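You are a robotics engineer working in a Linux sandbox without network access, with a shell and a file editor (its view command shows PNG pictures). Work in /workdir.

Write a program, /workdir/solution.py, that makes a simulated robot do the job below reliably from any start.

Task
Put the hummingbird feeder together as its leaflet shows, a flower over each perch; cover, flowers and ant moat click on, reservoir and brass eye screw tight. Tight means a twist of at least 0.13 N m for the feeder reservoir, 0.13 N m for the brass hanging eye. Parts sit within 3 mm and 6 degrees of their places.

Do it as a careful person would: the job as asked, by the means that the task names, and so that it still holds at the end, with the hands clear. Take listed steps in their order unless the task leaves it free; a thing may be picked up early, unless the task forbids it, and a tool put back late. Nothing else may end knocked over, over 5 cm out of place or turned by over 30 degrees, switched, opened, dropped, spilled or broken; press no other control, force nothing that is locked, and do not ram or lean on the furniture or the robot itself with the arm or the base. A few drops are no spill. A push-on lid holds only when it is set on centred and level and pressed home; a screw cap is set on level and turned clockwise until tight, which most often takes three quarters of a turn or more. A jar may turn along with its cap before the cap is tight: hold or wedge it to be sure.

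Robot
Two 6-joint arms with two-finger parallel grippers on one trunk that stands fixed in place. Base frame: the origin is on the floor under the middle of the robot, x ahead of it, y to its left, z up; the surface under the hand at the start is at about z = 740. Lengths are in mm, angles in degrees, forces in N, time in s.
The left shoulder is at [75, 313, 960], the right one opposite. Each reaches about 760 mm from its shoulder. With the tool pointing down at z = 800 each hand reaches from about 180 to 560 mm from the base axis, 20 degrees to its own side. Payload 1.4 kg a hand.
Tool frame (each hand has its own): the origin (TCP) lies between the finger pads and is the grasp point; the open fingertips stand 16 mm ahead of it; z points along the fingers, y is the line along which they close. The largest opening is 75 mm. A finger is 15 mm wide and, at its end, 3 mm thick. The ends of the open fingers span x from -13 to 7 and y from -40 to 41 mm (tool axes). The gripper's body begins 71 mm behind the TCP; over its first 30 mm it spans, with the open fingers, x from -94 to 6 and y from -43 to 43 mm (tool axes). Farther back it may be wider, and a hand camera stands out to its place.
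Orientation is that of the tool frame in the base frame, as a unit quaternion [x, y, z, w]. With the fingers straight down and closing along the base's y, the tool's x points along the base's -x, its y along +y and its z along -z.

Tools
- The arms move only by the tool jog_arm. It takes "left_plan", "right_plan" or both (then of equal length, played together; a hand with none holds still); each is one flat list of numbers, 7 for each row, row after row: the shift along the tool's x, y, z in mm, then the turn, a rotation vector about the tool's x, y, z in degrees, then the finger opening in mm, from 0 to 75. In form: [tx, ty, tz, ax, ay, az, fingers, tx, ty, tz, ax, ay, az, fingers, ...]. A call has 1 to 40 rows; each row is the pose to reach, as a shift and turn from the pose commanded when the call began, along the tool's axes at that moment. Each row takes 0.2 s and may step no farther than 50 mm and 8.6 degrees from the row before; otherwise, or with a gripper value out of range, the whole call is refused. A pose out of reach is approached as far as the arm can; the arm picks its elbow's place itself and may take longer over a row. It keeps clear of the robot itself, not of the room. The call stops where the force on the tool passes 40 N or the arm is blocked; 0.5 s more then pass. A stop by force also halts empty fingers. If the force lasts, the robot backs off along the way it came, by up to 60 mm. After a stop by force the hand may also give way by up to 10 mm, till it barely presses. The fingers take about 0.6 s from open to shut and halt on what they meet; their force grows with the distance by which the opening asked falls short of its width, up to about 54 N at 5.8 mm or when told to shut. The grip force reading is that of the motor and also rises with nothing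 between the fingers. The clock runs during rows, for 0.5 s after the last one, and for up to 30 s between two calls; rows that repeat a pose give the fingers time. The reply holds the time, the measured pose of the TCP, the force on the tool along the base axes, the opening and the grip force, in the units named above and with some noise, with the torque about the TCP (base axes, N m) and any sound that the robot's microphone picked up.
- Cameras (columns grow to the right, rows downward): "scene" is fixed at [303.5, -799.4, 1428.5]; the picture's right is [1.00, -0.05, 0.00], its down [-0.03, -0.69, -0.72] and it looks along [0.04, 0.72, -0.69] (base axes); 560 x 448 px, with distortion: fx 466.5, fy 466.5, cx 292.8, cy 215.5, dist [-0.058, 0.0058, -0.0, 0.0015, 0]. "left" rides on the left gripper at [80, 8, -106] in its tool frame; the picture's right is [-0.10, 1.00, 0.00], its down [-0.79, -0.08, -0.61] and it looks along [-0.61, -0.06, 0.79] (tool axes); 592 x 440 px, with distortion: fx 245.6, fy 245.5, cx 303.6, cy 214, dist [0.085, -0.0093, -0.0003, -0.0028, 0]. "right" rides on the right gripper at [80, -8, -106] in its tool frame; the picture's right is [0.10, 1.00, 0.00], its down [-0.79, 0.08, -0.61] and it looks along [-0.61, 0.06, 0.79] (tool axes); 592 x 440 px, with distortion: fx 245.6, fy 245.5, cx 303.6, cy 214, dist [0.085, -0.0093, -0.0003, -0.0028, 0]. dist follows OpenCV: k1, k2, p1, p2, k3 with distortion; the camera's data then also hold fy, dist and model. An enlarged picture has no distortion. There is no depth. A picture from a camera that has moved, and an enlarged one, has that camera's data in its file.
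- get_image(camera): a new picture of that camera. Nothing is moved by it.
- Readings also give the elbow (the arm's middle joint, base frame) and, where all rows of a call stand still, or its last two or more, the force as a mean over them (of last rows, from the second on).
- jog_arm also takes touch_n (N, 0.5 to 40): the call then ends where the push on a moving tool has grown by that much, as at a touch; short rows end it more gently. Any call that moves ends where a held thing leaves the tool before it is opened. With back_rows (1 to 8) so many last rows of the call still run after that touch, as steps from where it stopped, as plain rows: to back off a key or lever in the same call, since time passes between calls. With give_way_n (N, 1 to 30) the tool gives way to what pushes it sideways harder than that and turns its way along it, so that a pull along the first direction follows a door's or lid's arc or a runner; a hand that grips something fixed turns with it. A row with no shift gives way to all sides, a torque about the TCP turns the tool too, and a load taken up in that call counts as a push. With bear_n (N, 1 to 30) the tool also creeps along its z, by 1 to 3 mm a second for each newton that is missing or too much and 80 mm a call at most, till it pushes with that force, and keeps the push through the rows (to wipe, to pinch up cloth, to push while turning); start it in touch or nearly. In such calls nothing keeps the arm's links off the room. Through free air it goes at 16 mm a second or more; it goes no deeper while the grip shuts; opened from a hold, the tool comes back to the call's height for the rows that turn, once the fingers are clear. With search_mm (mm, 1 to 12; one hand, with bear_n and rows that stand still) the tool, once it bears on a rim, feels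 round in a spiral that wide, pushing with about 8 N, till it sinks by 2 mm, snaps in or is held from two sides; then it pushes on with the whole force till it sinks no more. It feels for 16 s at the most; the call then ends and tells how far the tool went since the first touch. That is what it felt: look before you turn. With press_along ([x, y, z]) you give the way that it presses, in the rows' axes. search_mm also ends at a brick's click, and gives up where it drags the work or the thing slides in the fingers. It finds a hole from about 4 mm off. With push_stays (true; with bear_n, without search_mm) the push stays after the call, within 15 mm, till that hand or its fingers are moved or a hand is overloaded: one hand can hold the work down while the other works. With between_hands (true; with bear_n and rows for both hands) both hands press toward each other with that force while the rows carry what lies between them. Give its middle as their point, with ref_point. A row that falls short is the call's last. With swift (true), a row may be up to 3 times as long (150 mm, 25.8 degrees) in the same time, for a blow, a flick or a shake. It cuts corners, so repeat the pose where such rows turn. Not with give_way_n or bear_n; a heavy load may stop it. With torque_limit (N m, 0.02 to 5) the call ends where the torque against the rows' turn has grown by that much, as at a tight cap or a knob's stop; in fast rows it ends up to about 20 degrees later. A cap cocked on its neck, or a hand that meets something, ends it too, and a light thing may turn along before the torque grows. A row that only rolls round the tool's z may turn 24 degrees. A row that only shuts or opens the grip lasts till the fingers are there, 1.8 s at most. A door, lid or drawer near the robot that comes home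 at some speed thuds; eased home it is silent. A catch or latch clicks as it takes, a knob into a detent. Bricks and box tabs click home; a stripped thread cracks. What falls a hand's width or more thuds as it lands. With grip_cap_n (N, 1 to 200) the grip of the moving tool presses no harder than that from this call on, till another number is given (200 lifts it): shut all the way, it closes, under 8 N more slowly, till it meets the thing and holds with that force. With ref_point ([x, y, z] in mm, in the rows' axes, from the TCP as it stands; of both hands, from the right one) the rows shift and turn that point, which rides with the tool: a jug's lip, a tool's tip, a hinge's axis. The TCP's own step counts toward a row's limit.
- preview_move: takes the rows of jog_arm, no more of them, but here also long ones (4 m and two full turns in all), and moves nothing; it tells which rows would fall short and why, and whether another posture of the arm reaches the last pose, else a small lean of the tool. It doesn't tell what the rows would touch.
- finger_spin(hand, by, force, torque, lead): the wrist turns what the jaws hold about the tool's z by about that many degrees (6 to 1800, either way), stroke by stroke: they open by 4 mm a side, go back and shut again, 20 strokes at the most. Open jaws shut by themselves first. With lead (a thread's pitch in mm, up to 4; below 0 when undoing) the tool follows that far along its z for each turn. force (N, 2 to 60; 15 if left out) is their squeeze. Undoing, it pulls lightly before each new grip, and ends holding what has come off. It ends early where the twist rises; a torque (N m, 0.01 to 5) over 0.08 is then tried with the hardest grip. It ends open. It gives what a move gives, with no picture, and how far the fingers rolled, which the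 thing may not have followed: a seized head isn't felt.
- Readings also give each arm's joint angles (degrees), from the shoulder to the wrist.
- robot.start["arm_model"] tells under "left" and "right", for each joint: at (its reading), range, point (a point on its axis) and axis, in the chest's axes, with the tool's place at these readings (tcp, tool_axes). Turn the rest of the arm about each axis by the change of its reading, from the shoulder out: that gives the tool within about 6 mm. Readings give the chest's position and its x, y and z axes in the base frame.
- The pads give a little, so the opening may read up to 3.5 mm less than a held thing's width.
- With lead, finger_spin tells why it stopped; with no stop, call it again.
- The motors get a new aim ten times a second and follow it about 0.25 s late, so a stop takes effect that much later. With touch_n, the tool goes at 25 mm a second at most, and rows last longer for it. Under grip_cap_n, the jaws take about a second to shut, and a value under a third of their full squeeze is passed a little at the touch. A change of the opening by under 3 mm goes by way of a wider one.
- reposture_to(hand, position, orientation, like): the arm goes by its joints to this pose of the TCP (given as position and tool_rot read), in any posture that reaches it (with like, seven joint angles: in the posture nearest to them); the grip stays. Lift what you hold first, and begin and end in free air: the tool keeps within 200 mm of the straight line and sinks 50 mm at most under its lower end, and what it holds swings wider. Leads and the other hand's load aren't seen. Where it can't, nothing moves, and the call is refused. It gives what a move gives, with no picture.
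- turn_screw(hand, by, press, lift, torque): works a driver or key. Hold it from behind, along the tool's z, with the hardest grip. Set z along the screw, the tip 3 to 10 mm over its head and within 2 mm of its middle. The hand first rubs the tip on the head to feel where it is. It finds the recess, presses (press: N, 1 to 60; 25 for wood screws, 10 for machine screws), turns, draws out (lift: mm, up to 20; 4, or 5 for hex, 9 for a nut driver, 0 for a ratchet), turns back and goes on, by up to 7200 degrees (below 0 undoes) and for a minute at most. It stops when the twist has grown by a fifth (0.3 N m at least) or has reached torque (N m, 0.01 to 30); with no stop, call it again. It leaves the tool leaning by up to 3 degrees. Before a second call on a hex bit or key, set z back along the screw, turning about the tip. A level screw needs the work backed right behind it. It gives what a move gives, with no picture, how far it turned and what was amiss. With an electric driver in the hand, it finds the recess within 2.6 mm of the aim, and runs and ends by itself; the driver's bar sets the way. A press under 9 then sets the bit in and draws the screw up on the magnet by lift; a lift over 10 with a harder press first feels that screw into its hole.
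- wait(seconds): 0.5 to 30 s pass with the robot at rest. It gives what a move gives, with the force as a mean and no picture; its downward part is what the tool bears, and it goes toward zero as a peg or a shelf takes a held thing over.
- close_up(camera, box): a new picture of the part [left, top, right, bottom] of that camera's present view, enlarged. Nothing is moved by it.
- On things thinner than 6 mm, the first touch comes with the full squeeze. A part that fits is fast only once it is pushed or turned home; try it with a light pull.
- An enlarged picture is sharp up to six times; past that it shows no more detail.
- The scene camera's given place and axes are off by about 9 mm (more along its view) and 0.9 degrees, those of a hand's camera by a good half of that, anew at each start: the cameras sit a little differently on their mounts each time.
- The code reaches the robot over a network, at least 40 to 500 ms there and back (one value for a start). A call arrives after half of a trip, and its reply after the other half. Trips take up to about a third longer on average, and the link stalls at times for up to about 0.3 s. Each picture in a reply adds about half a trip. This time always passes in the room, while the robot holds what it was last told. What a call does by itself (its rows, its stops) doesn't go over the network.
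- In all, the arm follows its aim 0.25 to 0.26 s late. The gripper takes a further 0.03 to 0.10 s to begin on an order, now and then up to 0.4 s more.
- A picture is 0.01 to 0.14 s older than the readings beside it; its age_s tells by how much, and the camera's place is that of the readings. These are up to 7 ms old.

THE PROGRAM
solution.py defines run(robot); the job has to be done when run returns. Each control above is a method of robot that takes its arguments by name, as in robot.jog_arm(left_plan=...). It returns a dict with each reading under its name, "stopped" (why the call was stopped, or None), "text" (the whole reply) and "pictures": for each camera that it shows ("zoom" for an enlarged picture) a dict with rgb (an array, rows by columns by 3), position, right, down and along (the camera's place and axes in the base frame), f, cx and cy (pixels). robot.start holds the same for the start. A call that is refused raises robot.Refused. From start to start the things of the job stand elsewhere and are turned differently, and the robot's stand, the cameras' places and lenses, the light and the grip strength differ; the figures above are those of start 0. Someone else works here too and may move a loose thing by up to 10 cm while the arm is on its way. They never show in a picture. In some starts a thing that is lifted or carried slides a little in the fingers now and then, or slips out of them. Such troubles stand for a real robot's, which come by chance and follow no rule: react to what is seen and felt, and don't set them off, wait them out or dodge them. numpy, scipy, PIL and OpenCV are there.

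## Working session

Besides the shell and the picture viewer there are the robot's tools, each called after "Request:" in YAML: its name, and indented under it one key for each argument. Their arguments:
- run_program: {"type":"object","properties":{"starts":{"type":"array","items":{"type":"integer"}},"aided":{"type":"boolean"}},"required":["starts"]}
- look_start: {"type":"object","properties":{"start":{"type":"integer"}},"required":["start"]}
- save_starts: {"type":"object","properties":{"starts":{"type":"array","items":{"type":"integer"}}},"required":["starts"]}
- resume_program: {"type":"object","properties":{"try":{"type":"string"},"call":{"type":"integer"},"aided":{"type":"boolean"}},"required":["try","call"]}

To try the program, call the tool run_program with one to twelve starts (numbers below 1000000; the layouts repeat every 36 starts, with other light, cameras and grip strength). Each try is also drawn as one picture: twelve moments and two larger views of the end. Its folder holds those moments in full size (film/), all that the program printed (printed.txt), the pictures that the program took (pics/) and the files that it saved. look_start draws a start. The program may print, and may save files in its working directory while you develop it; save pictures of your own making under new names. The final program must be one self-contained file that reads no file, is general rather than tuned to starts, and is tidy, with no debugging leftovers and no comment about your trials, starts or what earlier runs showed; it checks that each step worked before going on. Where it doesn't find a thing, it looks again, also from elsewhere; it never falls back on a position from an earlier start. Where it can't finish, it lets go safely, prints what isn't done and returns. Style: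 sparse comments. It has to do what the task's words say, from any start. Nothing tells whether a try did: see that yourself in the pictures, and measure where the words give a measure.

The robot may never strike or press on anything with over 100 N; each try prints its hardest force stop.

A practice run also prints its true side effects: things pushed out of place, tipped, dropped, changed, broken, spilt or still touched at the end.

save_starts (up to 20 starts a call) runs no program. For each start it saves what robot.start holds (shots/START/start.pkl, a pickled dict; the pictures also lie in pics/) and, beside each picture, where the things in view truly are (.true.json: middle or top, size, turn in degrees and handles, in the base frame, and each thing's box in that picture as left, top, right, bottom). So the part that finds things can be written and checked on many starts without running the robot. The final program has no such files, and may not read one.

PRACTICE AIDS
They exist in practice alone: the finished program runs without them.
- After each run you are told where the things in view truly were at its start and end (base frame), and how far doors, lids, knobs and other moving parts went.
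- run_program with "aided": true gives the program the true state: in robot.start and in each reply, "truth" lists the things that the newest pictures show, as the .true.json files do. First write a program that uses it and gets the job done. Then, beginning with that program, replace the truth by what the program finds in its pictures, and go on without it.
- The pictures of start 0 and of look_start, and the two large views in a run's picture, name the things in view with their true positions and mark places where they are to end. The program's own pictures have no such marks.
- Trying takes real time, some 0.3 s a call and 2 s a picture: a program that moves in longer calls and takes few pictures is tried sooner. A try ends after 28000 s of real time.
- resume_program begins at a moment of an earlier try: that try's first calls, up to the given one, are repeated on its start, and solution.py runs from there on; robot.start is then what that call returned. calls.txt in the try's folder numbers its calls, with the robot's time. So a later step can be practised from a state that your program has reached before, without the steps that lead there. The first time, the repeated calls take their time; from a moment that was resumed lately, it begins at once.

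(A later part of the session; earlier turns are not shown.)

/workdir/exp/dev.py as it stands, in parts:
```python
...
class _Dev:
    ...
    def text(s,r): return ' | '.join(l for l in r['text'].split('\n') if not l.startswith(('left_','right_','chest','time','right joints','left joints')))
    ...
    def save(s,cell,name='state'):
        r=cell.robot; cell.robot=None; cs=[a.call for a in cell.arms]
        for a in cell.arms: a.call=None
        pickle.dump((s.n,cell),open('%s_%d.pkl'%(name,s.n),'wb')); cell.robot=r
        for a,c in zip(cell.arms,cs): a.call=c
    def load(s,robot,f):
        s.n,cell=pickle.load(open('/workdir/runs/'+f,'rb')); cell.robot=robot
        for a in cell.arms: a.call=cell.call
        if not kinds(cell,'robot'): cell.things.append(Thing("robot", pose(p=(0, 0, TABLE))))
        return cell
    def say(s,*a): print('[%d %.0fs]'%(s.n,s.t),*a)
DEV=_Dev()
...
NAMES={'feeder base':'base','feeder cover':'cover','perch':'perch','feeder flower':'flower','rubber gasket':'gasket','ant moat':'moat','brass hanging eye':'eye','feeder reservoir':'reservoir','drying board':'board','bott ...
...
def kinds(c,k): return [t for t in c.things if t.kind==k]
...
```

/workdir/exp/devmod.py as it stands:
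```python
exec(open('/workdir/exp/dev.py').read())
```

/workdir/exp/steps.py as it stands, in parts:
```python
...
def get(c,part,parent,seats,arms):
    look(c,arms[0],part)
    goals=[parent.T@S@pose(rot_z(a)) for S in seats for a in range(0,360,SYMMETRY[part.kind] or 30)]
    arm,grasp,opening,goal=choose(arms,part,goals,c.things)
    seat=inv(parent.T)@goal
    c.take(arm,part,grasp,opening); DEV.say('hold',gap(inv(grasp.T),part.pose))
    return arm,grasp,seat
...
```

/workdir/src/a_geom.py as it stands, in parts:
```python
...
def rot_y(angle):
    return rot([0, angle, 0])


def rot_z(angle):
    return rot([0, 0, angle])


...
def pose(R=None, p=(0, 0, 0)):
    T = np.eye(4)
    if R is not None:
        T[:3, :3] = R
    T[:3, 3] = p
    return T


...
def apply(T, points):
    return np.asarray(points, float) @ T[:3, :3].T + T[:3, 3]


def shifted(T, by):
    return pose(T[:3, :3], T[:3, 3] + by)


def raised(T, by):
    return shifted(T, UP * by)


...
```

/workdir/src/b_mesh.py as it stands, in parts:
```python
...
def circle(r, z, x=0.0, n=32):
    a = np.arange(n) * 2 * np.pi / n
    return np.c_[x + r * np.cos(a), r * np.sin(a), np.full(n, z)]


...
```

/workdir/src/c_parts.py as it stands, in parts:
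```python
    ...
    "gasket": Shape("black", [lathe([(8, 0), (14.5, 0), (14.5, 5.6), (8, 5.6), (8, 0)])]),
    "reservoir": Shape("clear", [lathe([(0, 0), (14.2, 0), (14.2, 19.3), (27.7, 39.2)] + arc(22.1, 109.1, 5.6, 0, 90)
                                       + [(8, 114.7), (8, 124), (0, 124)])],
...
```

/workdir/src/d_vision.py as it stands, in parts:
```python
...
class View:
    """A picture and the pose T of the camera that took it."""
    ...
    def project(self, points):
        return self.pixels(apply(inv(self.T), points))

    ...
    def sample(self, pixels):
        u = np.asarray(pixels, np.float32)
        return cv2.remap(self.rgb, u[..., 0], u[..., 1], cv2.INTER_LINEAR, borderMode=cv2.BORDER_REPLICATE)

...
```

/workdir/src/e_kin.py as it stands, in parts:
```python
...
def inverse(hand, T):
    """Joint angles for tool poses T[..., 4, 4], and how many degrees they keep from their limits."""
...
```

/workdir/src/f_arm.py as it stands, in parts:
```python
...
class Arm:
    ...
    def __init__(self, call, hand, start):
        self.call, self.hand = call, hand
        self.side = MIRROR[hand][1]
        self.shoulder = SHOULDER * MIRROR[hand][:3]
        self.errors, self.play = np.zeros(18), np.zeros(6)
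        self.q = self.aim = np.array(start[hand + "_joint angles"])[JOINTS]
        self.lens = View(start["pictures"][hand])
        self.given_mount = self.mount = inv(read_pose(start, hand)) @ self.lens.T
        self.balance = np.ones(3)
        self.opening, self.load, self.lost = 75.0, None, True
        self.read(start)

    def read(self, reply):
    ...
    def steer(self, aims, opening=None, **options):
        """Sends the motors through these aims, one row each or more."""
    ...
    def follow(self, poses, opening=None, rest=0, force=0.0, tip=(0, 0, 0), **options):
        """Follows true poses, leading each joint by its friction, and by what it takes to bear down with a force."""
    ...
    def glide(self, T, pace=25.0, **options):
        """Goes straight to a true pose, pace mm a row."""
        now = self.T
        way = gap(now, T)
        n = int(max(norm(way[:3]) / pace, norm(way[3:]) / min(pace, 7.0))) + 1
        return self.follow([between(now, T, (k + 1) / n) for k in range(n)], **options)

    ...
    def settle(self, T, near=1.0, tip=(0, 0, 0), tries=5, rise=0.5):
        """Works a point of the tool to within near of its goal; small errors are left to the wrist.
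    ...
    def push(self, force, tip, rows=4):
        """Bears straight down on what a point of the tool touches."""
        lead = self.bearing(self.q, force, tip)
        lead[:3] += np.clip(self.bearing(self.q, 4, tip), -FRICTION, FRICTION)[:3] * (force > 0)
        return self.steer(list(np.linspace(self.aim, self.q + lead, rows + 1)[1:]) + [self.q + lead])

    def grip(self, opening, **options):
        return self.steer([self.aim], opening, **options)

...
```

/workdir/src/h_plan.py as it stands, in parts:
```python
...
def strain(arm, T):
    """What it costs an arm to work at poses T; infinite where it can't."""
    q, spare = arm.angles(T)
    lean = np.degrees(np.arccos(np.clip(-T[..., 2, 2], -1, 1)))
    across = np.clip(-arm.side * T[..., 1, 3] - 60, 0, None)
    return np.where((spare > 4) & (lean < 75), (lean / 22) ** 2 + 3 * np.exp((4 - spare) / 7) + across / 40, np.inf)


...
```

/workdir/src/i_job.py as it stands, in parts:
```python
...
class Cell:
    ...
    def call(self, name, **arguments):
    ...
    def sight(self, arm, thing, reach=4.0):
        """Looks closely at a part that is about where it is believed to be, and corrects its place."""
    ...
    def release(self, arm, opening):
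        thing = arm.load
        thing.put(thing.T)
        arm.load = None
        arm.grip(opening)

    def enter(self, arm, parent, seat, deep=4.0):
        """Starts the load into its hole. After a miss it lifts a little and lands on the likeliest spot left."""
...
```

```bash
cd /workdir; cat >> exp/steps.py <<'E'
def tr(c,arm,*ks):
    t=c.call('get_image',camera=arm.hand)['truth']; t={NAMES[x['name']]:x for x in t}
    return [([int(v) for v in t[k]['centre']],int(t[k]['yaw']),t[k]['tilt'],[int(v) for v in t[k]['foot_top_z']]) for k in ks if k in t]
def about(A,a,T): return A@pose(rot_z(a),(0,0,3.4*a/360))@inv(A)@T
E
cat > solution.py <<'E'
import sys; sys.path.insert(0,'/workdir/exp')
from devmod import *
exec(open('/workdir/exp/steps.py').read())
@guarded
def run(robot):
    c=DEV.load(robot,'025_start16/state_295.pkl'); L,R=c.arms; arm=L
    base,cover=c.base,kinds(c,'cover')[0]; res=arm.load; tip=res.pose[:3,3]
    A=cover.T@SEATS['reservoir'][1][0]
    def rep(tag,r): DEV.say(tag,gap(A,res.T)[:3],res.T[:2,2]*57.3,arm.force,arm.torque,DEV.text(r),tr(c,arm,'base','cover','reservoir'))
    rep('start',arm.steer([arm.aim]))
    for F in (0.5,1,1.5,2): rep(F,arm.push(F,tip))
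    T0=arm.T
    for a in range(0,120,10):
        rep(a+10,arm.follow([about(A,-a-b,T0) for b in (3,6,10)],rest=1,force=2,tip=tip))
    for F in (4,6,12): rep(F,arm.push(F,tip))
E
```

```text
(no output)
```

Request:
resume_program:
  try: "025_start16"
  call: 295
  aided: true

```text
start 16: the program ran to its end; ended at 350 s after 40 calls; force stops 0; side effects: feeder bottle is still touched; picture: runs/026_start16/film.png
truly, at the start (base frame, mm): feeder base middle [362.0, 79.0, 754.0], turned 97.0 degrees; perch middle [529.0, 115.0, 747.0], turned 142.0 degrees; perch middle [247.0, -322.0, 747.0], turned -159.0 degrees; perch middle [560.0, -436.0, 747.0], turned -37.0 degrees; perch middle [344.0, -81.0, 747.0], turned -113.0 degrees; rubber gasket middle [273.0, 432.0, 743.0], turned 176.0 degrees; feeder cover middle [323.0, 260.0, 756.0], turned 79.0 degrees; feeder flower middle [556.0, -189.0, 750.0], turned -103.0 degrees; feeder flower middle [293.0, -41.0, 750.0], turned -83.0 degrees; feeder flower middle [275.0, -141.0, 750.0], turned -54.0 degrees; feeder flower middle [310.0, -425.0, 750.0], turned -51.0 degrees; feeder reservoir middle [488.0, 355.0, 802.0], turned -74.0 degrees; ant moat middle [439.0, 434.0, 761.0], turned 172.0 degrees; brass hanging eye middle [219.0, 141.0, 761.0], turned 171.0 degrees; drying board middle [395.0, -235.0, 749.0], turned -90.0 degrees; bottle stand middle [485.0, 250.0, 748.0], turned -90.0 degrees
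truly, at the end (base frame, mm): feeder base middle [363.0, 78.0, 754.0], turned 96.0 degrees; perch middle [354.0, 163.0, 757.0], turned 96.0 degrees; perch middle [247.0, -322.0, 747.0], turned -159.0 degrees; perch middle [560.0, -436.0, 747.0], turned -37.0 degrees; perch middle [344.0, -81.0, 747.0], turned -113.0 degrees; rubber gasket middle [362.0, 79.0, 778.0], turned 95.0 degrees; feeder cover middle [363.0, 78.0, 778.0], turned -85.0 degrees; feeder flower middle [556.0, -189.0, 750.0], turned -103.0 degrees; feeder flower middle [366.0, 38.0, 775.0], turned 94.0 degrees; feeder flower middle [275.0, -141.0, 750.0], turned -54.0 degrees; feeder flower middle [310.0, -425.0, 750.0], turned -51.0 degrees; feeder reservoir middle [362.0, 78.0, 848.0], turned -153.0 degrees; ant moat middle [439.0, 434.0, 761.0], turned 172.0 degrees; brass hanging eye middle [219.0, 141.0, 761.0], turned 171.0 degrees; bottle stand middle [485.0, 250.0, 748.0], turned -90.0 degrees; drying board middle [395.0, -235.0, 749.0], turned -90.0 degrees
, 768]), ([362, 79, 778], -83, 1, [761, 795]), ([362, 78, 849], -63, 1, [787, 912])]
[313 333s] 40 [-0.06  0.85  4.05] [ 0.35 -0.14] [1.4 0.7 2.8] [-0.19  0.    0.01] heard: snap [([362, 79, 754], 97, 0, [740, 769]), ([362, 78, 778], -84, 0, [761, 795]), ([362, 78, 849], -73, 0, [787, 912])]
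[315 335s] 50 [0.82 0.21 4.19] [ 0.14 -0.1 ] [1.9 0.6 3.4] [-0.07  0.18  0.07]  [([363, 79, 754], 96, 0, [740, 769]), ([363, 78, 778], -85, 0, [761, 795]), ([363, 78, 849], -83, 0, [787, 912])]
[317 336s] 60 [ 0.6  -0.07  4.14] [ 0.16 -0.02] [ 0.9 -1.   0.4] [-0.04  0.15  0.05]  [([363, 78, 754], 96, 0, [740, 769]), ([363, 78, 778], -85, 0, [761, 795]), ([363, 78, 849], -93, 0, [787, 911])]
[319 338s] 70 [ 0.57 -0.09  4.18] [0.11 0.05] [ 2.6 -1.2  2. ] [0.03 0.2  0.07]  [([363, 78, 754], 96, 0, [740, 769]), ([363, 78, 778], -85, 0, [761, 795]), ([363, 78, 849], -103, 0, [787, 911])]
[321 339s] 80 [ 0.21 -0.32  4.12] [0.08 0.06] [ 1.7 -0.3  0.3] [-0.02  0.17  0.09]  [([363, 78, 754], 96, 0, [740, 769]), ([363, 78, 778], -85, 0, [761, 795]), ([363, 78, 849], -113, 0, [787, 911])]
[323 341s] 90 [-0.29  0.24  3.88] [ 0.07 -0.02] [ 2.  -0.6  2.7] [-0.04  0.32  0.02]  [([363, 79, 754], 96, 0, [740, 769]), ([363, 79, 778], -84, 0, [761, 795]), ([363, 79, 849], -123, 0, [786, 911])]
[325 342s] 100 [-0.65 -0.4   3.55] [0.07 0.1 ] [ 3.2 -2.1  3.8] [0.05 0.38 0.09]  [([363, 78, 754], 96, 0, [740, 768]), ([363, 79, 778], -85, 0, [761, 795]), ([363, 79, 849], -133, 0, [786, 911])]
[327 344s] 110 [-0.59 -1.01  3.43] [0.05 0.24] [ 1.9 -0.8  4.7] [0.19 0.28 0.06]  [([363, 78, 754], 96, 0, [740, 768]), ([363, 78, 778], -85, 0, [761, 795]), ([363, 78, 848], -143, 0, [786, 911])]
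[329 345s] 120 [-1.3  -1.08  3.39] [0.08 0.29] [ 3.  -2.3  4. ] [0.16 0.16 0.02]  [([363, 78, 754], 96, 0, [740, 769]), ([363, 78, 778], -85, 0, [761, 795]), ([363, 78, 848], -153, 0, [786, 911])]
[331 347s] 4 [-1.3  -0.83  3.25] [0.08 0.26] [ 0.7 -0.7  6.7] [ 0.17  0.23 -0.01]  [([363, 78, 754], 96, 0, [740, 768]), ([363, 78, 778], -85, 0, [761, 795]), ([363, 78, 848], -153, 0, [786, 910])]
[333 348s] 6 [-1.72 -0.52  2.95] [0.14 0.21] [ 2.2 -1.5 11.8] [0.22 0.44 0.02] heard: pop [([363, 78, 754], 96, 0, [740, 768]), ([363, 78, 778], -85, 0, [761, 794]), ([362, 78, 848], -153, 0, [786, 910])]
[335 350s] 12 [-1.94 -0.37  2.13] [0.19 0.17] [ 1.4 -0.8 14.7] [0.2  0.45 0.  ]  [([363, 78, 754], 96, 0, [740, 768]), ([363, 78, 778], -85, 0, [761, 794]), ([362, 78, 848], -153, 0, [786, 910])]
[335 350s] cpu 1.823732651
```

```bash
cd /workdir; head -10 runs/026_start16/printed.txt | cut -c1-250
```

```text
[297 320s] start [-1.05  1.49  5.09] [ 0.53 -0.32] [-0.6  0.6  0.7] [0.02 0.04 0.05]  [([362, 79, 754], 97, 0, [740, 768]), ([362, 79, 778], -82, 0, [761, 794]), ([361, 78, 850], -33, 2, [787, 913])]
[299 322s] 0.5 [-1.23  1.61  4.96] [ 0.55 -0.34] [ 0.  -0.5  2.4] [-0.04 -0.02  0.01] heard: pop [([361, 79, 754], 98, 0, [740, 768]), ([361, 79, 779], -82, 1, [761, 796]), ([362, 77, 850], -33, 1, [787, 913])]
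[301 323s] 1 [-1.28  1.64  4.93] [ 0.56 -0.34] [-0.8  0.   3.7] [-0.09  0.    0.03]  [([361, 79, 754], 98, 0, [740, 768]), ([361, 79, 778], -82, 1, [761, 796]), ([362, 77, 850], -33, 1, [787, 913])]
[303 325s] 1.5 [-1.28  1.64  4.93] [ 0.56 -0.34] [0.8 0.2 4.3] [-0.18 -0.03 -0.02]  [([361, 79, 754], 98, 0, [740, 768]), ([361, 79, 778], -82, 1, [761, 796]), ([362, 77, 850], -33, 1, [787, 913])]
[305 327s] 2 [-1.4   1.73  4.73] [ 0.57 -0.35] [-0.4 -0.9  5.4] [-0.18 -0.04  0.03]  [([361, 79, 754], 98, 0, [740, 768]), ([361, 78, 778], -82, 1, [761, 796]), ([362, 77, 850], -33, 1, [787, 912])]
[307 328s] 10 [-0.92  1.19  4.54] [ 0.48 -0.3 ] [ 0.6 -0.1  5.6] [-0.17  0.03  0.08]  [([361, 79, 754], 98, 0, [740, 768]), ([362, 78, 778], -82, 1, [761, 796]), ([362, 77, 850], -43, 1, [787, 912])]
[309 330s] 20 [-0.47  1.54  4.55] [ 0.37 -0.41] [ 0.3 -0.6  2.3] [-0.04  0.01  0.05]  [([361, 79, 754], 98, 0, [740, 768]), ([362, 79, 778], -82, 1, [761, 796]), ([362, 78, 850], -53, 1, [787, 912])]
[311 331s] 30 [-0.55  1.09  4.68] [ 0.41 -0.29] [ 0.7 -0.9  2.8] [-0.01  0.    0.04]  [([361, 79, 754], 98, 0, [740, 768]), ([362, 79, 778], -83, 1, [761, 795]), ([362, 78, 849], -63, 1, [787, 912])]
[313 333s] 40 [-0.06  0.85  4.05] [ 0.35 -0.14] [1.4 0.7 2.8] [-0.19  0.    0.01] heard: snap [([362, 79, 754], 97, 0, [740, 769]), ([362, 78, 778], -84, 0, [761, 795]), ([362, 78, 849], -73, 0, [787, 912])]
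[315 335s] 50 [0.82 0.21 4.19] [ 0.14 -0.1 ] [1.9 0.6 3.4] [-0.07  0.18  0.07]  [([363, 79, 754], 96, 0, [740, 769]), ([363, 78, 778], -85, 0, [761, 795]), ([363, 78, 849], -83, 0, [787, 912])]
```

```bash
cd /workdir
cat > solution.py <<'E'
import sys; sys.path.insert(0,'/workdir/exp')
from devmod import *
exec(open('/workdir/exp/steps.py').read())
@guarded
def run(robot):
    c=DEV.load(robot,'025_start16/state_379.pkl'); L,R=c.arms; arm=L
    base,cover=c.base,kinds(c,'cover')[0]; res=arm.load; tip=res.pose[:3,3]
    def rep(tag,r): DEV.say(tag,arm.T[:3,3],arm.force,arm.torque,DEV.text(r),tr(c,arm,'base','cover','reservoir'))
    rep('unload',arm.push(0,tip,2)); c.release(arm,75); rep('up',arm.glide(raised(arm.T,60),12,rest=2))
    base.put(shifted(base.T@pose(rot_z(-13)),(0,-6,0))); base.stay=None
    c.sight(arm,base); c.sight(arm,base); res.put(cover.T@pose(p=(0,0,19.8)),parent=cover); DEV.save(c)
    arm.grip(0); top=apply(res.T,(0,0,124)); N=pose(arm.T[:3,:3],top+(0,0,16+6)); arm.glide(N,8,rest=1); arm.settle(N,1,(0,0,16))
    tip=(0,0,16)
    rep('dip',arm.dip(8,apply(arm.T,tip)))
    for F in (3,6,10,15,20,28,0): rep(F,arm.push(F,tip))
    arm.glide(raised(arm.T,30),12,rest=2); DEV.save(c)
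    moat=kinds(c,'moat')[0]
    arm,grasp,seat=get(c,moat,res,SEATS['moat'][1],[L]); DEV.save(c)
E
```

```text
(no output)
```

Request:
resume_program:
  try: "025_start16"
  call: 379
  aided: true

```text
start 16: the program ran to its end; ended at 462 s after 44 calls; force stops 0; side effects: feeder moat is still touched; picture: runs/027_start16/film.png
truly, at the start (base frame, mm): feeder base middle [362.0, 79.0, 754.0], turned 97.0 degrees; perch middle [529.0, 115.0, 747.0], turned 142.0 degrees; perch middle [247.0, -322.0, 747.0], turned -159.0 degrees; perch middle [560.0, -436.0, 747.0], turned -37.0 degrees; perch middle [344.0, -81.0, 747.0], turned -113.0 degrees; rubber gasket middle [273.0, 432.0, 743.0], turned 176.0 degrees; feeder cover middle [323.0, 260.0, 756.0], turned 79.0 degrees; feeder flower middle [556.0, -189.0, 750.0], turned -103.0 degrees; feeder flower middle [293.0, -41.0, 750.0], turned -83.0 degrees; feeder flower middle [275.0, -141.0, 750.0], turned -54.0 degrees; feeder flower middle [310.0, -425.0, 750.0], turned -51.0 degrees; feeder reservoir middle [488.0, 355.0, 802.0], turned -74.0 degrees; ant moat middle [439.0, 434.0, 761.0], turned 172.0 degrees; brass hanging eye middle [219.0, 141.0, 761.0], turned 171.0 degrees; drying board middle [395.0, -235.0, 749.0], turned -90.0 degrees; bottle stand middle [485.0, 250.0, 748.0], turned -90.0 degrees
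truly, at the end (base frame, mm): feeder base middle [366.0, 73.0, 754.0], turned 84.0 degrees; perch middle [375.0, 157.0, 757.0], turned 84.0 degrees; perch middle [247.0, -322.0, 747.0], turned -159.0 degrees; perch middle [560.0, -436.0, 747.0], turned -37.0 degrees; perch middle [344.0, -81.0, 747.0], turned -113.0 degrees; rubber gasket middle [365.0, 73.0, 778.0], turned 82.0 degrees; feeder cover middle [366.0, 73.0, 778.0], turned -98.0 degrees; feeder flower middle [556.0, -189.0, 750.0], turned -103.0 degrees; feeder flower middle [360.0, 32.0, 775.0], turned 81.0 degrees; feeder flower middle [275.0, -141.0, 750.0], turned -54.0 degrees; feeder flower middle [310.0, -425.0, 750.0], turned -51.0 degrees; feeder reservoir middle [366.0, 73.0, 843.0], turned -60.0 degrees; ant moat middle [436.0, 434.0, 801.0], turned 172.0 degrees; brass hanging eye middle [219.0, 141.0, 761.0], turned 171.0 degrees; bottle stand middle [485.0, 250.0, 748.0], turned -90.0 degrees; drying board middle [395.0, -235.0, 749.0], turned -90.0 degrees
] unload [368.34  75.91 879.68] [-1.6  0.5  2.5] [ 0.09 -0.18 -0.05]  [([366, 73, 754], 84, 0, [740, 768]), ([366, 73, 778], -98, 0, [761, 794]), ([366, 73, 843], -60, 0, [781, 905])]
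[384 424s] up [368.17  76.56 934.55] [-0.2  0.1 -1. ] [-0.03 -0.03 -0.01]  [([366, 73, 754], 84, 0, [740, 768]), ([366, 73, 778], -98, 0, [761, 794]), ([366, 73, 843], -60, 0, [781, 905])]
[385 424s] fit base score 0.93 shown 0.51 [-0.44  2.75 -0.05 -0.32  0.44  0.59]
[386 424s] fit base score 0.94 shown 0.52 [-0.06 -0.08  0.04 -0.32  0.31 -0.04]
[393 432s] dip [368.59  74.86 921.62] [-1.9  1.9  1.8] [-0.04  0.01  0.03]  [([366, 73, 754], 84, 0, [740, 768]), ([366, 73, 778], -98, 0, [761, 794]), ([366, 73, 843], -60, 0, [781, 905])]
[395 434s] 3 [368.48  74.94 921.36] [0.5 0.4 3.5] [-0.06  0.    0.  ]  [([366, 73, 754], 84, 0, [740, 768]), ([366, 73, 778], -98, 0, [761, 794]), ([366, 73, 843], -60, 0, [781, 905])]
[397 436s] 6 [368.61  74.85 921.22] [ 0.3 -0.3  7.4] [-0.03 -0.02  0.02]  [([366, 73, 754], 84, 0, [740, 768]), ([366, 73, 778], -98, 0, [761, 794]), ([366, 73, 843], -60, 0, [781, 905])]
[399 437s] 10 [368.68  74.8  920.69] [ 1.1 -0.3 12.2] [-0.05 -0.04  0.04]  [([366, 73, 754], 84, 0, [740, 768]), ([366, 73, 778], -98, 0, [761, 794]), ([366, 73, 843], -60, 0, [781, 905])]
[401 439s] 15 [368.69  74.8  920.  ] [ 0.8 -0.1 15.2] [-0.06 -0.07  0.01]  [([366, 73, 754], 84, 0, [740, 768]), ([366, 73, 778], -98, 0, [761, 794]), ([366, 73, 843], -60, 0, [781, 905])]
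[403 441s] 20 [368.74  74.77 919.38] [-0.2 -0.3 22.9] [-0.08 -0.05  0.  ]  [([366, 73, 754], 84, 0, [740, 768]), ([366, 73, 778], -98, 0, [761, 794]), ([366, 73, 843], -60, 0, [781, 905])]
[405 442s] 28 [367.69  75.6  914.36] [-0.6  1.  28.6] [-0.04 -0.07  0.02]  [([366, 73, 754], 84, 0, [740, 768]), ([366, 73, 778], -98, 0, [761, 794]), ([366, 73, 843], -60, 0, [781, 905])]
[407 444s] 0 [368.19  75.15 920.91] [-0.6  0.8  3.9] [-0.03 -0.05  0.02]  [([366, 73, 754], 84, 0, [740, 768]), ([366, 73, 778], -98, 0, [761, 794]), ([366, 73, 843], -60, 0, [781, 905])]
[411 449s] fit moat score 0.99 shown 1.00 [ 7.74  3.85  0.82  0.26 -0.13 -1.36]
[411 449s] choose moat 890 13 1.8 ('left', -10, 75)
[414 452s] fit moat score 0.98 shown 1.00 [-1.6   1.34  0.04  0.17  0.1   2.28]
[420 459s] at grasp [ 0.69 -0.07  0.98 -0.36 -0.23  0.21]
[421 460s] gripped 51.4
[423 462s] fit held moat score 0.92 shown 0.92 [ 0.46 -0.34 -0.1  -0.43  0.13  0.17]
[423 462s] hold [-0.59 -0.77 -1.01  0.26  0.04 -0.11]
[423 462s] cpu 4.359456509
```

```bash
cd /workdir; cat > solution.py <<'E'
import sys; sys.path.insert(0,'/workdir/exp')
from devmod import *
exec(open('/workdir/exp/steps.py').read())
@guarded
def run(robot):
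    c=DEV.load(robot,'027_start16/state_423.pkl'); L,R=c.arms; arm=L
    base,cover,res=c.base,kinds(c,'cover')[0],kinds(c,'reservoir')[0]; moat=arm.load; tip=moat.pose[:3,3]
    def rep(tag,r): DEV.say(tag,gap(res.T@seat,moat.T)[:3],arm.force,arm.torque,DEV.text(r),tr(c,arm,'cover','reservoir','moat'))
    seats=[SEATS['moat'][1][0]@pose(rot_z(a)) for a in range(0,360,15)]
    seat=min(seats,key=lambda S: strain(arm,raised(res.T@S@inv(moat.pose),45)))
    c.enter(arm,res,seat,2.5); DEV.save(c)
    for F in (2,4,7,10,14,0): rep(F,arm.push(F,tip))
    c.release(arm,70); rep('up',arm.glide(raised(arm.T,50),12,rest=2)); moat.put(res.T@seat,parent=res); DEV.save(c)
    eye=kinds(c,'eye')[0]
    arm,grasp,seat=get(c,eye,moat,SEATS['eye'][1],[L]); DEV.save(c)
E
```

```text
(no output)
```

Request:
resume_program:
  try: "027_start16"
  call: 423
  aided: true

```text
start 16: the program ran to its end; ended at 492 s after 31 calls; force stops 0; side effects: none; picture: runs/028_start16/film.png
truly, at the start (base frame, mm): feeder base middle [362.0, 79.0, 754.0], turned 97.0 degrees; perch middle [529.0, 115.0, 747.0], turned 142.0 degrees; perch middle [247.0, -322.0, 747.0], turned -159.0 degrees; perch middle [560.0, -436.0, 747.0], turned -37.0 degrees; perch middle [344.0, -81.0, 747.0], turned -113.0 degrees; rubber gasket middle [273.0, 432.0, 743.0], turned 176.0 degrees; feeder cover middle [323.0, 260.0, 756.0], turned 79.0 degrees; feeder flower middle [556.0, -189.0, 750.0], turned -103.0 degrees; feeder flower middle [293.0, -41.0, 750.0], turned -83.0 degrees; feeder flower middle [275.0, -141.0, 750.0], turned -54.0 degrees; feeder flower middle [310.0, -425.0, 750.0], turned -51.0 degrees; feeder reservoir middle [488.0, 355.0, 802.0], turned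 -74.0 degrees; ant moat middle [439.0, 434.0, 761.0], turned 172.0 degrees; brass hanging eye middle [219.0, 141.0, 761.0], turned 171.0 degrees; drying board middle [395.0, -235.0, 749.0], turned -90.0 degrees; bottle stand middle [485.0, 250.0, 748.0], turned -90.0 degrees
truly, at the end (base frame, mm): feeder base middle [366.0, 73.0, 754.0], turned 84.0 degrees; perch middle [375.0, 157.0, 757.0], turned 84.0 degrees; perch middle [247.0, -322.0, 747.0], turned -159.0 degrees; perch middle [560.0, -436.0, 747.0], turned -37.0 degrees; perch middle [344.0, -81.0, 747.0], turned -113.0 degrees; rubber gasket middle [365.0, 73.0, 778.0], turned 82.0 degrees; feeder cover middle [366.0, 73.0, 778.0], turned -98.0 degrees; feeder flower middle [556.0, -189.0, 750.0], turned -103.0 degrees; feeder flower middle [360.0, 32.0, 775.0], turned 81.0 degrees; feeder flower middle [275.0, -141.0, 750.0], turned -54.0 degrees; feeder flower middle [310.0, -425.0, 750.0], turned -51.0 degrees; feeder reservoir middle [366.0, 73.0, 843.0], turned -60.0 degrees; ant moat middle [366.0, 73.0, 917.0], turned 114.0 degrees; brass hanging eye middle [219.0, 141.0, 761.0], turned 171.0 degrees; bottle stand middle [485.0, 250.0, 748.0], turned -90.0 degrees; drying board middle [395.0, -235.0, 749.0], turned -90.0 degrees
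[426 464s] fit base score 0.85 shown 0.32 [ 2.98  2.32  0.01  0.08 -0.05  0.13]
[429 468s] fit base score 0.96 shown 0.44 [-0.64 -2.57  0.13 -0.16 -0.11 -0.29]
[435 475s] peck [0. 0.] hover [ 0.62  0.03 11.56] landed [0.32 0.28 8.68] then [0.5  0.19 3.63] [ 0.  -0.1  1.4] 
[437 477s] 2 [0.14 0.47 2.37] [-1.   0.1  2.5] [-0.01 -0.02 -0.03]  [([366, 73, 778], -98, 0, [761, 794]), ([366, 73, 843], -60, 0, [781, 905]), ([366, 73, 918], 114, 0, [897, 939])]
[439 478s] 4 [0.36 0.31 1.32] [-0.6  0.2  6.4] [-0.04 -0.05  0.02] heard: snap [([366, 73, 778], -98, 0, [761, 794]), ([366, 73, 843], -60, 0, [781, 905]), ([366, 73, 917], 114, 0, [896, 938])]
[441 480s] 7 [0.32 0.35 0.99] [-0.3  0.7 10.1] [-0.01  0.04  0.05]  [([366, 73, 778], -98, 0, [761, 794]), ([366, 73, 843], -60, 0, [781, 905]), ([366, 73, 917], 114, 0, [896, 938])]
[443 482s] 10 [0.12 0.5  0.67] [ 0.3 -0.5 13.8] [-0.03  0.03 -0.03]  [([366, 73, 778], -98, 0, [761, 794]), ([366, 73, 843], -60, 0, [781, 905]), ([366, 73, 917], 114, 0, [896, 938])]
[445 484s] 14 [-0.1   0.66  0.16] [ 0.4  0.7 17.9] [0.01 0.   0.  ]  [([366, 73, 778], -98, 0, [761, 794]), ([366, 73, 843], -60, 0, [781, 905]), ([366, 73, 917], 114, 0, [896, 938])]
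[447 485s] 0 [0.4  0.29 1.21] [-1.   0.9  1.4] [-0.02  0.    0.01]  [([366, 73, 778], -98, 0, [761, 794]), ([366, 73, 843], -60, 0, [781, 905]), ([366, 73, 917], 114, 0, [896, 938])]
[450 488s] up [0.4  0.29 1.21] [-1.9  1.2 -0.7] [-0.03  0.    0.03]  [([366, 73, 778], -98, 0, [761, 794]), ([366, 73, 843], -60, 0, [781, 905]), ([366, 73, 917], 114, 0, [896, 938])]
[454 492s] fit eye score 0.85 shown 1.00 [ 4.69  0.94  0.59 -0.25  0.08  0.18]
[454 492s] choose eye 6 6 inf None
[454 492s] CRASH TypeError('cannot unpack non-iterable NoneType object') get:10 < run:15 < run:57
[454 492s] cpu 3.673083127
```

```bash
cd /workdir; cat > exp/an15.py <<'E'
import sys; sys.path.insert(0,'/workdir/exp')
from devmod import *
for z,name in ((881,'res'),(956,'eye 26'),(962,'eye 32'),(935,'eye foot')):
  for lean in (-20,-10,0,10,20,30):
    row=[]
    for r in range(200,481,20):
        a=np.arange(-180,180,2)
        T=np.array([pose(rot_z(x)@DOWN@rot_y(lean),(60+r,300,z)) for x in a])
        q,sp=inverse('left',T); ok=sp>5
        best=0;n=0
        for o in ok:
            n=n+1 if o else 0; best=max(best,n)
        row.append(best*2)
    print(name,lean,row)
print(list(range(200,481,20)))
E
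python3 exp/an15.py
cat > exp/an16.py <<'E'
import json,glob,numpy as np
for s in range(20):
    f=glob.glob('shots/%d/**/*scene*.true.json'%s,recursive=True)
    t=json.load(open(f[0])); t=t if isinstance(t,list) else t.get('things',t)
    P=np.array([x['centre'][:2] for x in t if 'leaflet' not in x['name']])
    d={x['name']:x for x in t}
    g=lambda n: tuple(int(v) for v in d[n]['centre'][:2]) if n in d else None
    print(s,len(t),'minx',P[:,0].min(),'base',g('feeder base'),'cover',g('feeder cover'),'res',g('feeder reservoir'),'moat',g('ant moat'),'eye',g('brass hanging eye'),'board',g('drying board'),'stand',g('bottle stand'),'leaf',g('feeder leaflet'))
E
python3 exp/an16.py
```

```text
res -20 [214, 214, 218, 218, 218, 218, 218, 218, 218, 218, 218, 218, 218, 218, 198]
res -10 [234, 234, 230, 230, 230, 230, 230, 230, 230, 230, 230, 230, 230, 230, 230]
res 0 [250, 246, 246, 242, 242, 242, 242, 238, 238, 238, 238, 238, 238, 92, 50]
res 10 [266, 262, 258, 254, 254, 250, 250, 246, 246, 246, 102, 78, 62, 50, 40]
res 20 [278, 274, 270, 266, 262, 258, 258, 102, 88, 76, 66, 58, 50, 42, 36]
res 30 [290, 282, 278, 128, 106, 94, 84, 74, 68, 60, 56, 50, 44, 40, 34]
eye 26 -20 [214, 214, 218, 218, 218, 218, 218, 218, 218, 206, 194, 182, 166, 150, 126]
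eye 26 -10 [234, 234, 230, 230, 230, 230, 230, 230, 230, 230, 230, 202, 154, 70, 0]
eye 26 0 [250, 246, 246, 242, 242, 242, 242, 238, 238, 238, 80, 46, 20, 0, 0]
eye 26 10 [266, 262, 258, 254, 254, 116, 92, 76, 64, 56, 46, 36, 28, 18, 10]
eye 26 20 [108, 100, 92, 84, 76, 68, 64, 58, 52, 46, 40, 36, 30, 24, 18]
eye 26 30 [82, 76, 72, 68, 64, 60, 54, 50, 46, 42, 38, 34, 30, 28, 22]
eye 32 -20 [214, 214, 218, 218, 218, 218, 218, 218, 210, 198, 190, 174, 162, 142, 122]
eye 32 -10 [234, 234, 230, 230, 230, 230, 230, 230, 230, 230, 218, 186, 134, 0, 0]
eye 32 0 [250, 246, 246, 242, 242, 242, 242, 238, 238, 238, 64, 36, 10, 0, 0]
eye 32 10 [266, 262, 258, 254, 254, 98, 82, 70, 60, 50, 42, 32, 24, 16, 6]
eye 32 20 [96, 90, 84, 78, 72, 66, 60, 54, 50, 44, 38, 34, 28, 22, 18]
eye 32 30 [76, 72, 68, 66, 62, 56, 52, 48, 46, 40, 38, 32, 30, 26, 20]
eye foot -20 [214, 214, 218, 218, 218, 218, 218, 218, 218, 218, 218, 202, 186, 170, 150]
eye foot -10 [234, 234, 230, 230, 230, 230, 230, 230, 230, 230, 230, 230, 218, 162, 0]
eye foot 0 [250, 246, 246, 242, 242, 242, 242, 238, 238, 238, 238, 88, 50, 24, 0]
eye foot 10 [266, 262, 258, 254, 254, 250, 250, 106, 84, 70, 60, 48, 38, 28, 20]
eye foot 20 [278, 274, 270, 108, 94, 84, 76, 68, 62, 54, 48, 42, 36, 30, 24]
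eye foot 30 [104, 94, 86, 80, 74, 68, 62, 56, 54, 48, 44, 38, 34, 30, 26]
[200, 220, 240, 260, 280, 300, 320, 340, 360, 380, 400, 420, 440, 460, 480]
0 16 minx 286.0 base (455, 12) cover (389, 254) res (623, 357) moat (308, 459) eye (726, 315) board (455, -259) stand (535, 250) leaf None
1 15 minx 350.0 base (575, -79) cover (389, 63) res (690, 157) moat (573, 239) eye (529, 299) board (495, -385) stand None leaf None
2 16 minx 242.0 base (399, -27) cover (317, 239) res (477, 274) moat (554, 328) eye (260, 338) board (395, -285) stand (485, 200) leaf None
3 16 minx 235.0 base (402, 4) cover (333, 204) res (277, 333) moat (558, 365) eye (435, 438) board (354, -311) stand (485, 200) leaf None
4 15 minx 351.0 base (537, -82) cover (421, 184) res (477, 420) moat (553, 308) eye (653, 108) board (495, -335) stand None leaf None
5 16 minx 342.0 base (528, 137) cover (417, 341) res (354, 158) moat (461, 594) eye (640, 432) board (495, -135) stand (585, 350) leaf None
6 16 minx 254.0 base (481, -131) cover (339, 116) res (469, 275) moat (618, 242) eye (522, 170) board (395, -385) stand (485, 100) leaf None
7 16 minx 232.0 base (488, -39) cover (285, 142) res (304, 337) moat (412, 383) eye (423, 297) board (488, -348) stand (485, 150) leaf None
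8 16 minx 344.0 base (422, -93) cover (371, 145) res (371, 357) moat (639, 247) eye (509, 88) board (495, -335) stand (585, 150) leaf None
9 16 minx 240.0 base (487, -64) cover (338, 158) res (454, 314) moat (648, 308) eye (272, 276) board (395, -335) stand (485, 150) leaf None
10 16 minx 244.0 base (357, -62) cover (328, 152) res (308, 302) moat (600, 249) eye (508, 68) board (488, -367) stand (485, 150) leaf None
11 16 minx 237.0 base (321, 63) cover (338, 295) res (503, 83) moat (487, 369) eye (524, 465) board (395, -235) stand (485, 250) leaf (732, 20)
12 16 minx 298.0 base (574, -142) cover (396, -8) res (536, -8) moat (533, 300) eye (491, 180) board (445, -385) stand (535, 100) leaf None
13 16 minx 337.0 base (515, 50) cover (440, 344) res (381, 121) moat (560, 428) eye (632, 17) board (495, -235) stand (585, 250) leaf None
14 16 minx 283.0 base (458, 27) cover (363, 299) res (616, 298) moat (491, 496) eye (426, 160) board (449, -241) stand (535, 250) leaf None
15 16 minx 334.0 base (468, -11) cover (439, 288) res (673, 5) moat (635, 292) eye (597, 84) board (495, -285) stand (585, 200) leaf None
16 16 minx 219.0 base (362, 79) cover (323, 260) res (488, 355) moat (439, 434) eye (219, 141) board (395, -235) stand (485, 250) leaf None
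17 15 minx 383.0 base (635, -13) cover (478, 247) res (671, 304) moat (684, 420) eye (476, 10) board (545, -285) stand None leaf None
18 16 minx 189.0 base (392, 95) cover (248, 348) res (420, 397) moat (337, 544) eye (508, 419) board (345, -185) stand (435, 300) leaf None
19 16 minx 304.0 base (445, 53) cover (362, 252) res (487, 375) moat (552, 495) eye (337, 361) board (507, -195) stand (535, 250) leaf None
```

```bash
cd /workdir; ls shots/0 shots/0/pics; cat > exp/an17.py <<'E'
import sys; sys.path.insert(0,'/workdir/exp')
from devmod import *
ims=[]
for s in range(20):
    st=pickle.load(open('shots/%d/start.pkl'%s,'rb')); v=View(st['pictures']['scene'])
    xs=np.arange(820,100,-2.2); ys=np.arange(680,-680,-2.2)
    G=np.stack(np.meshgrid(xs,ys,indexing='ij')+(np.full((len(xs),len(ys)),TABLE),),-1) if False else np.dstack([*np.meshgrid(xs,ys,indexing='ij'),np.full((len(xs),len(ys)),TABLE)])
    im=v.sample(v.project(G.reshape(-1,3)).reshape(len(xs),len(ys),2))[:,:,::-1]
    im=np.clip(im*1.2,0,255).astype(np.uint8).copy()
    px=lambda p:(int((680-p[1])/2.2),int((820-p[0])/2.2))
    seen={}
    for f in glob.glob('shots/%d/pics/*.true.json'%s):
        t=json.load(open(f)); t=t if isinstance(t,list) else t['things']
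        for x in t: seen[x['name'],tuple(x['centre'])]=x
    for x in seen.values():
        k=NAMES[x['name']]
        if k in SHAPES: cv2.circle(im,px(x['centre']),int(max(x['size'][:2])/4.4),(255,255,255),1); cv2.putText(im,k[0].upper() if k in('reservoir','cover','base','moat') else k[0],px(x['centre']),0,0.4,(255,0,0),1)
    for y in (300,-300): cv2.circle(im,px((60,y)),int(420/2.2),(255,255,0),1)
    cv2.putText(im,str(s),(5,25),0,0.8,(0,255,255),2)
    ims.append(im)
for k in range(2):
    cv2.imwrite('tmp/lay%d.jpg'%k,np.vstack([np.hstack(ims[10*k+2*i:10*k+2*i+2]) for i in range(5)]))
E
python3 exp/an17.py
```

```text
shots/0:
pics
start.pkl

shots/0/pics:
000_left.json
000_left.png
000_left.true.json
000_right.json
000_right.png
000_right.true.json
000_scene.json
000_scene.png
000_scene.true.json
```

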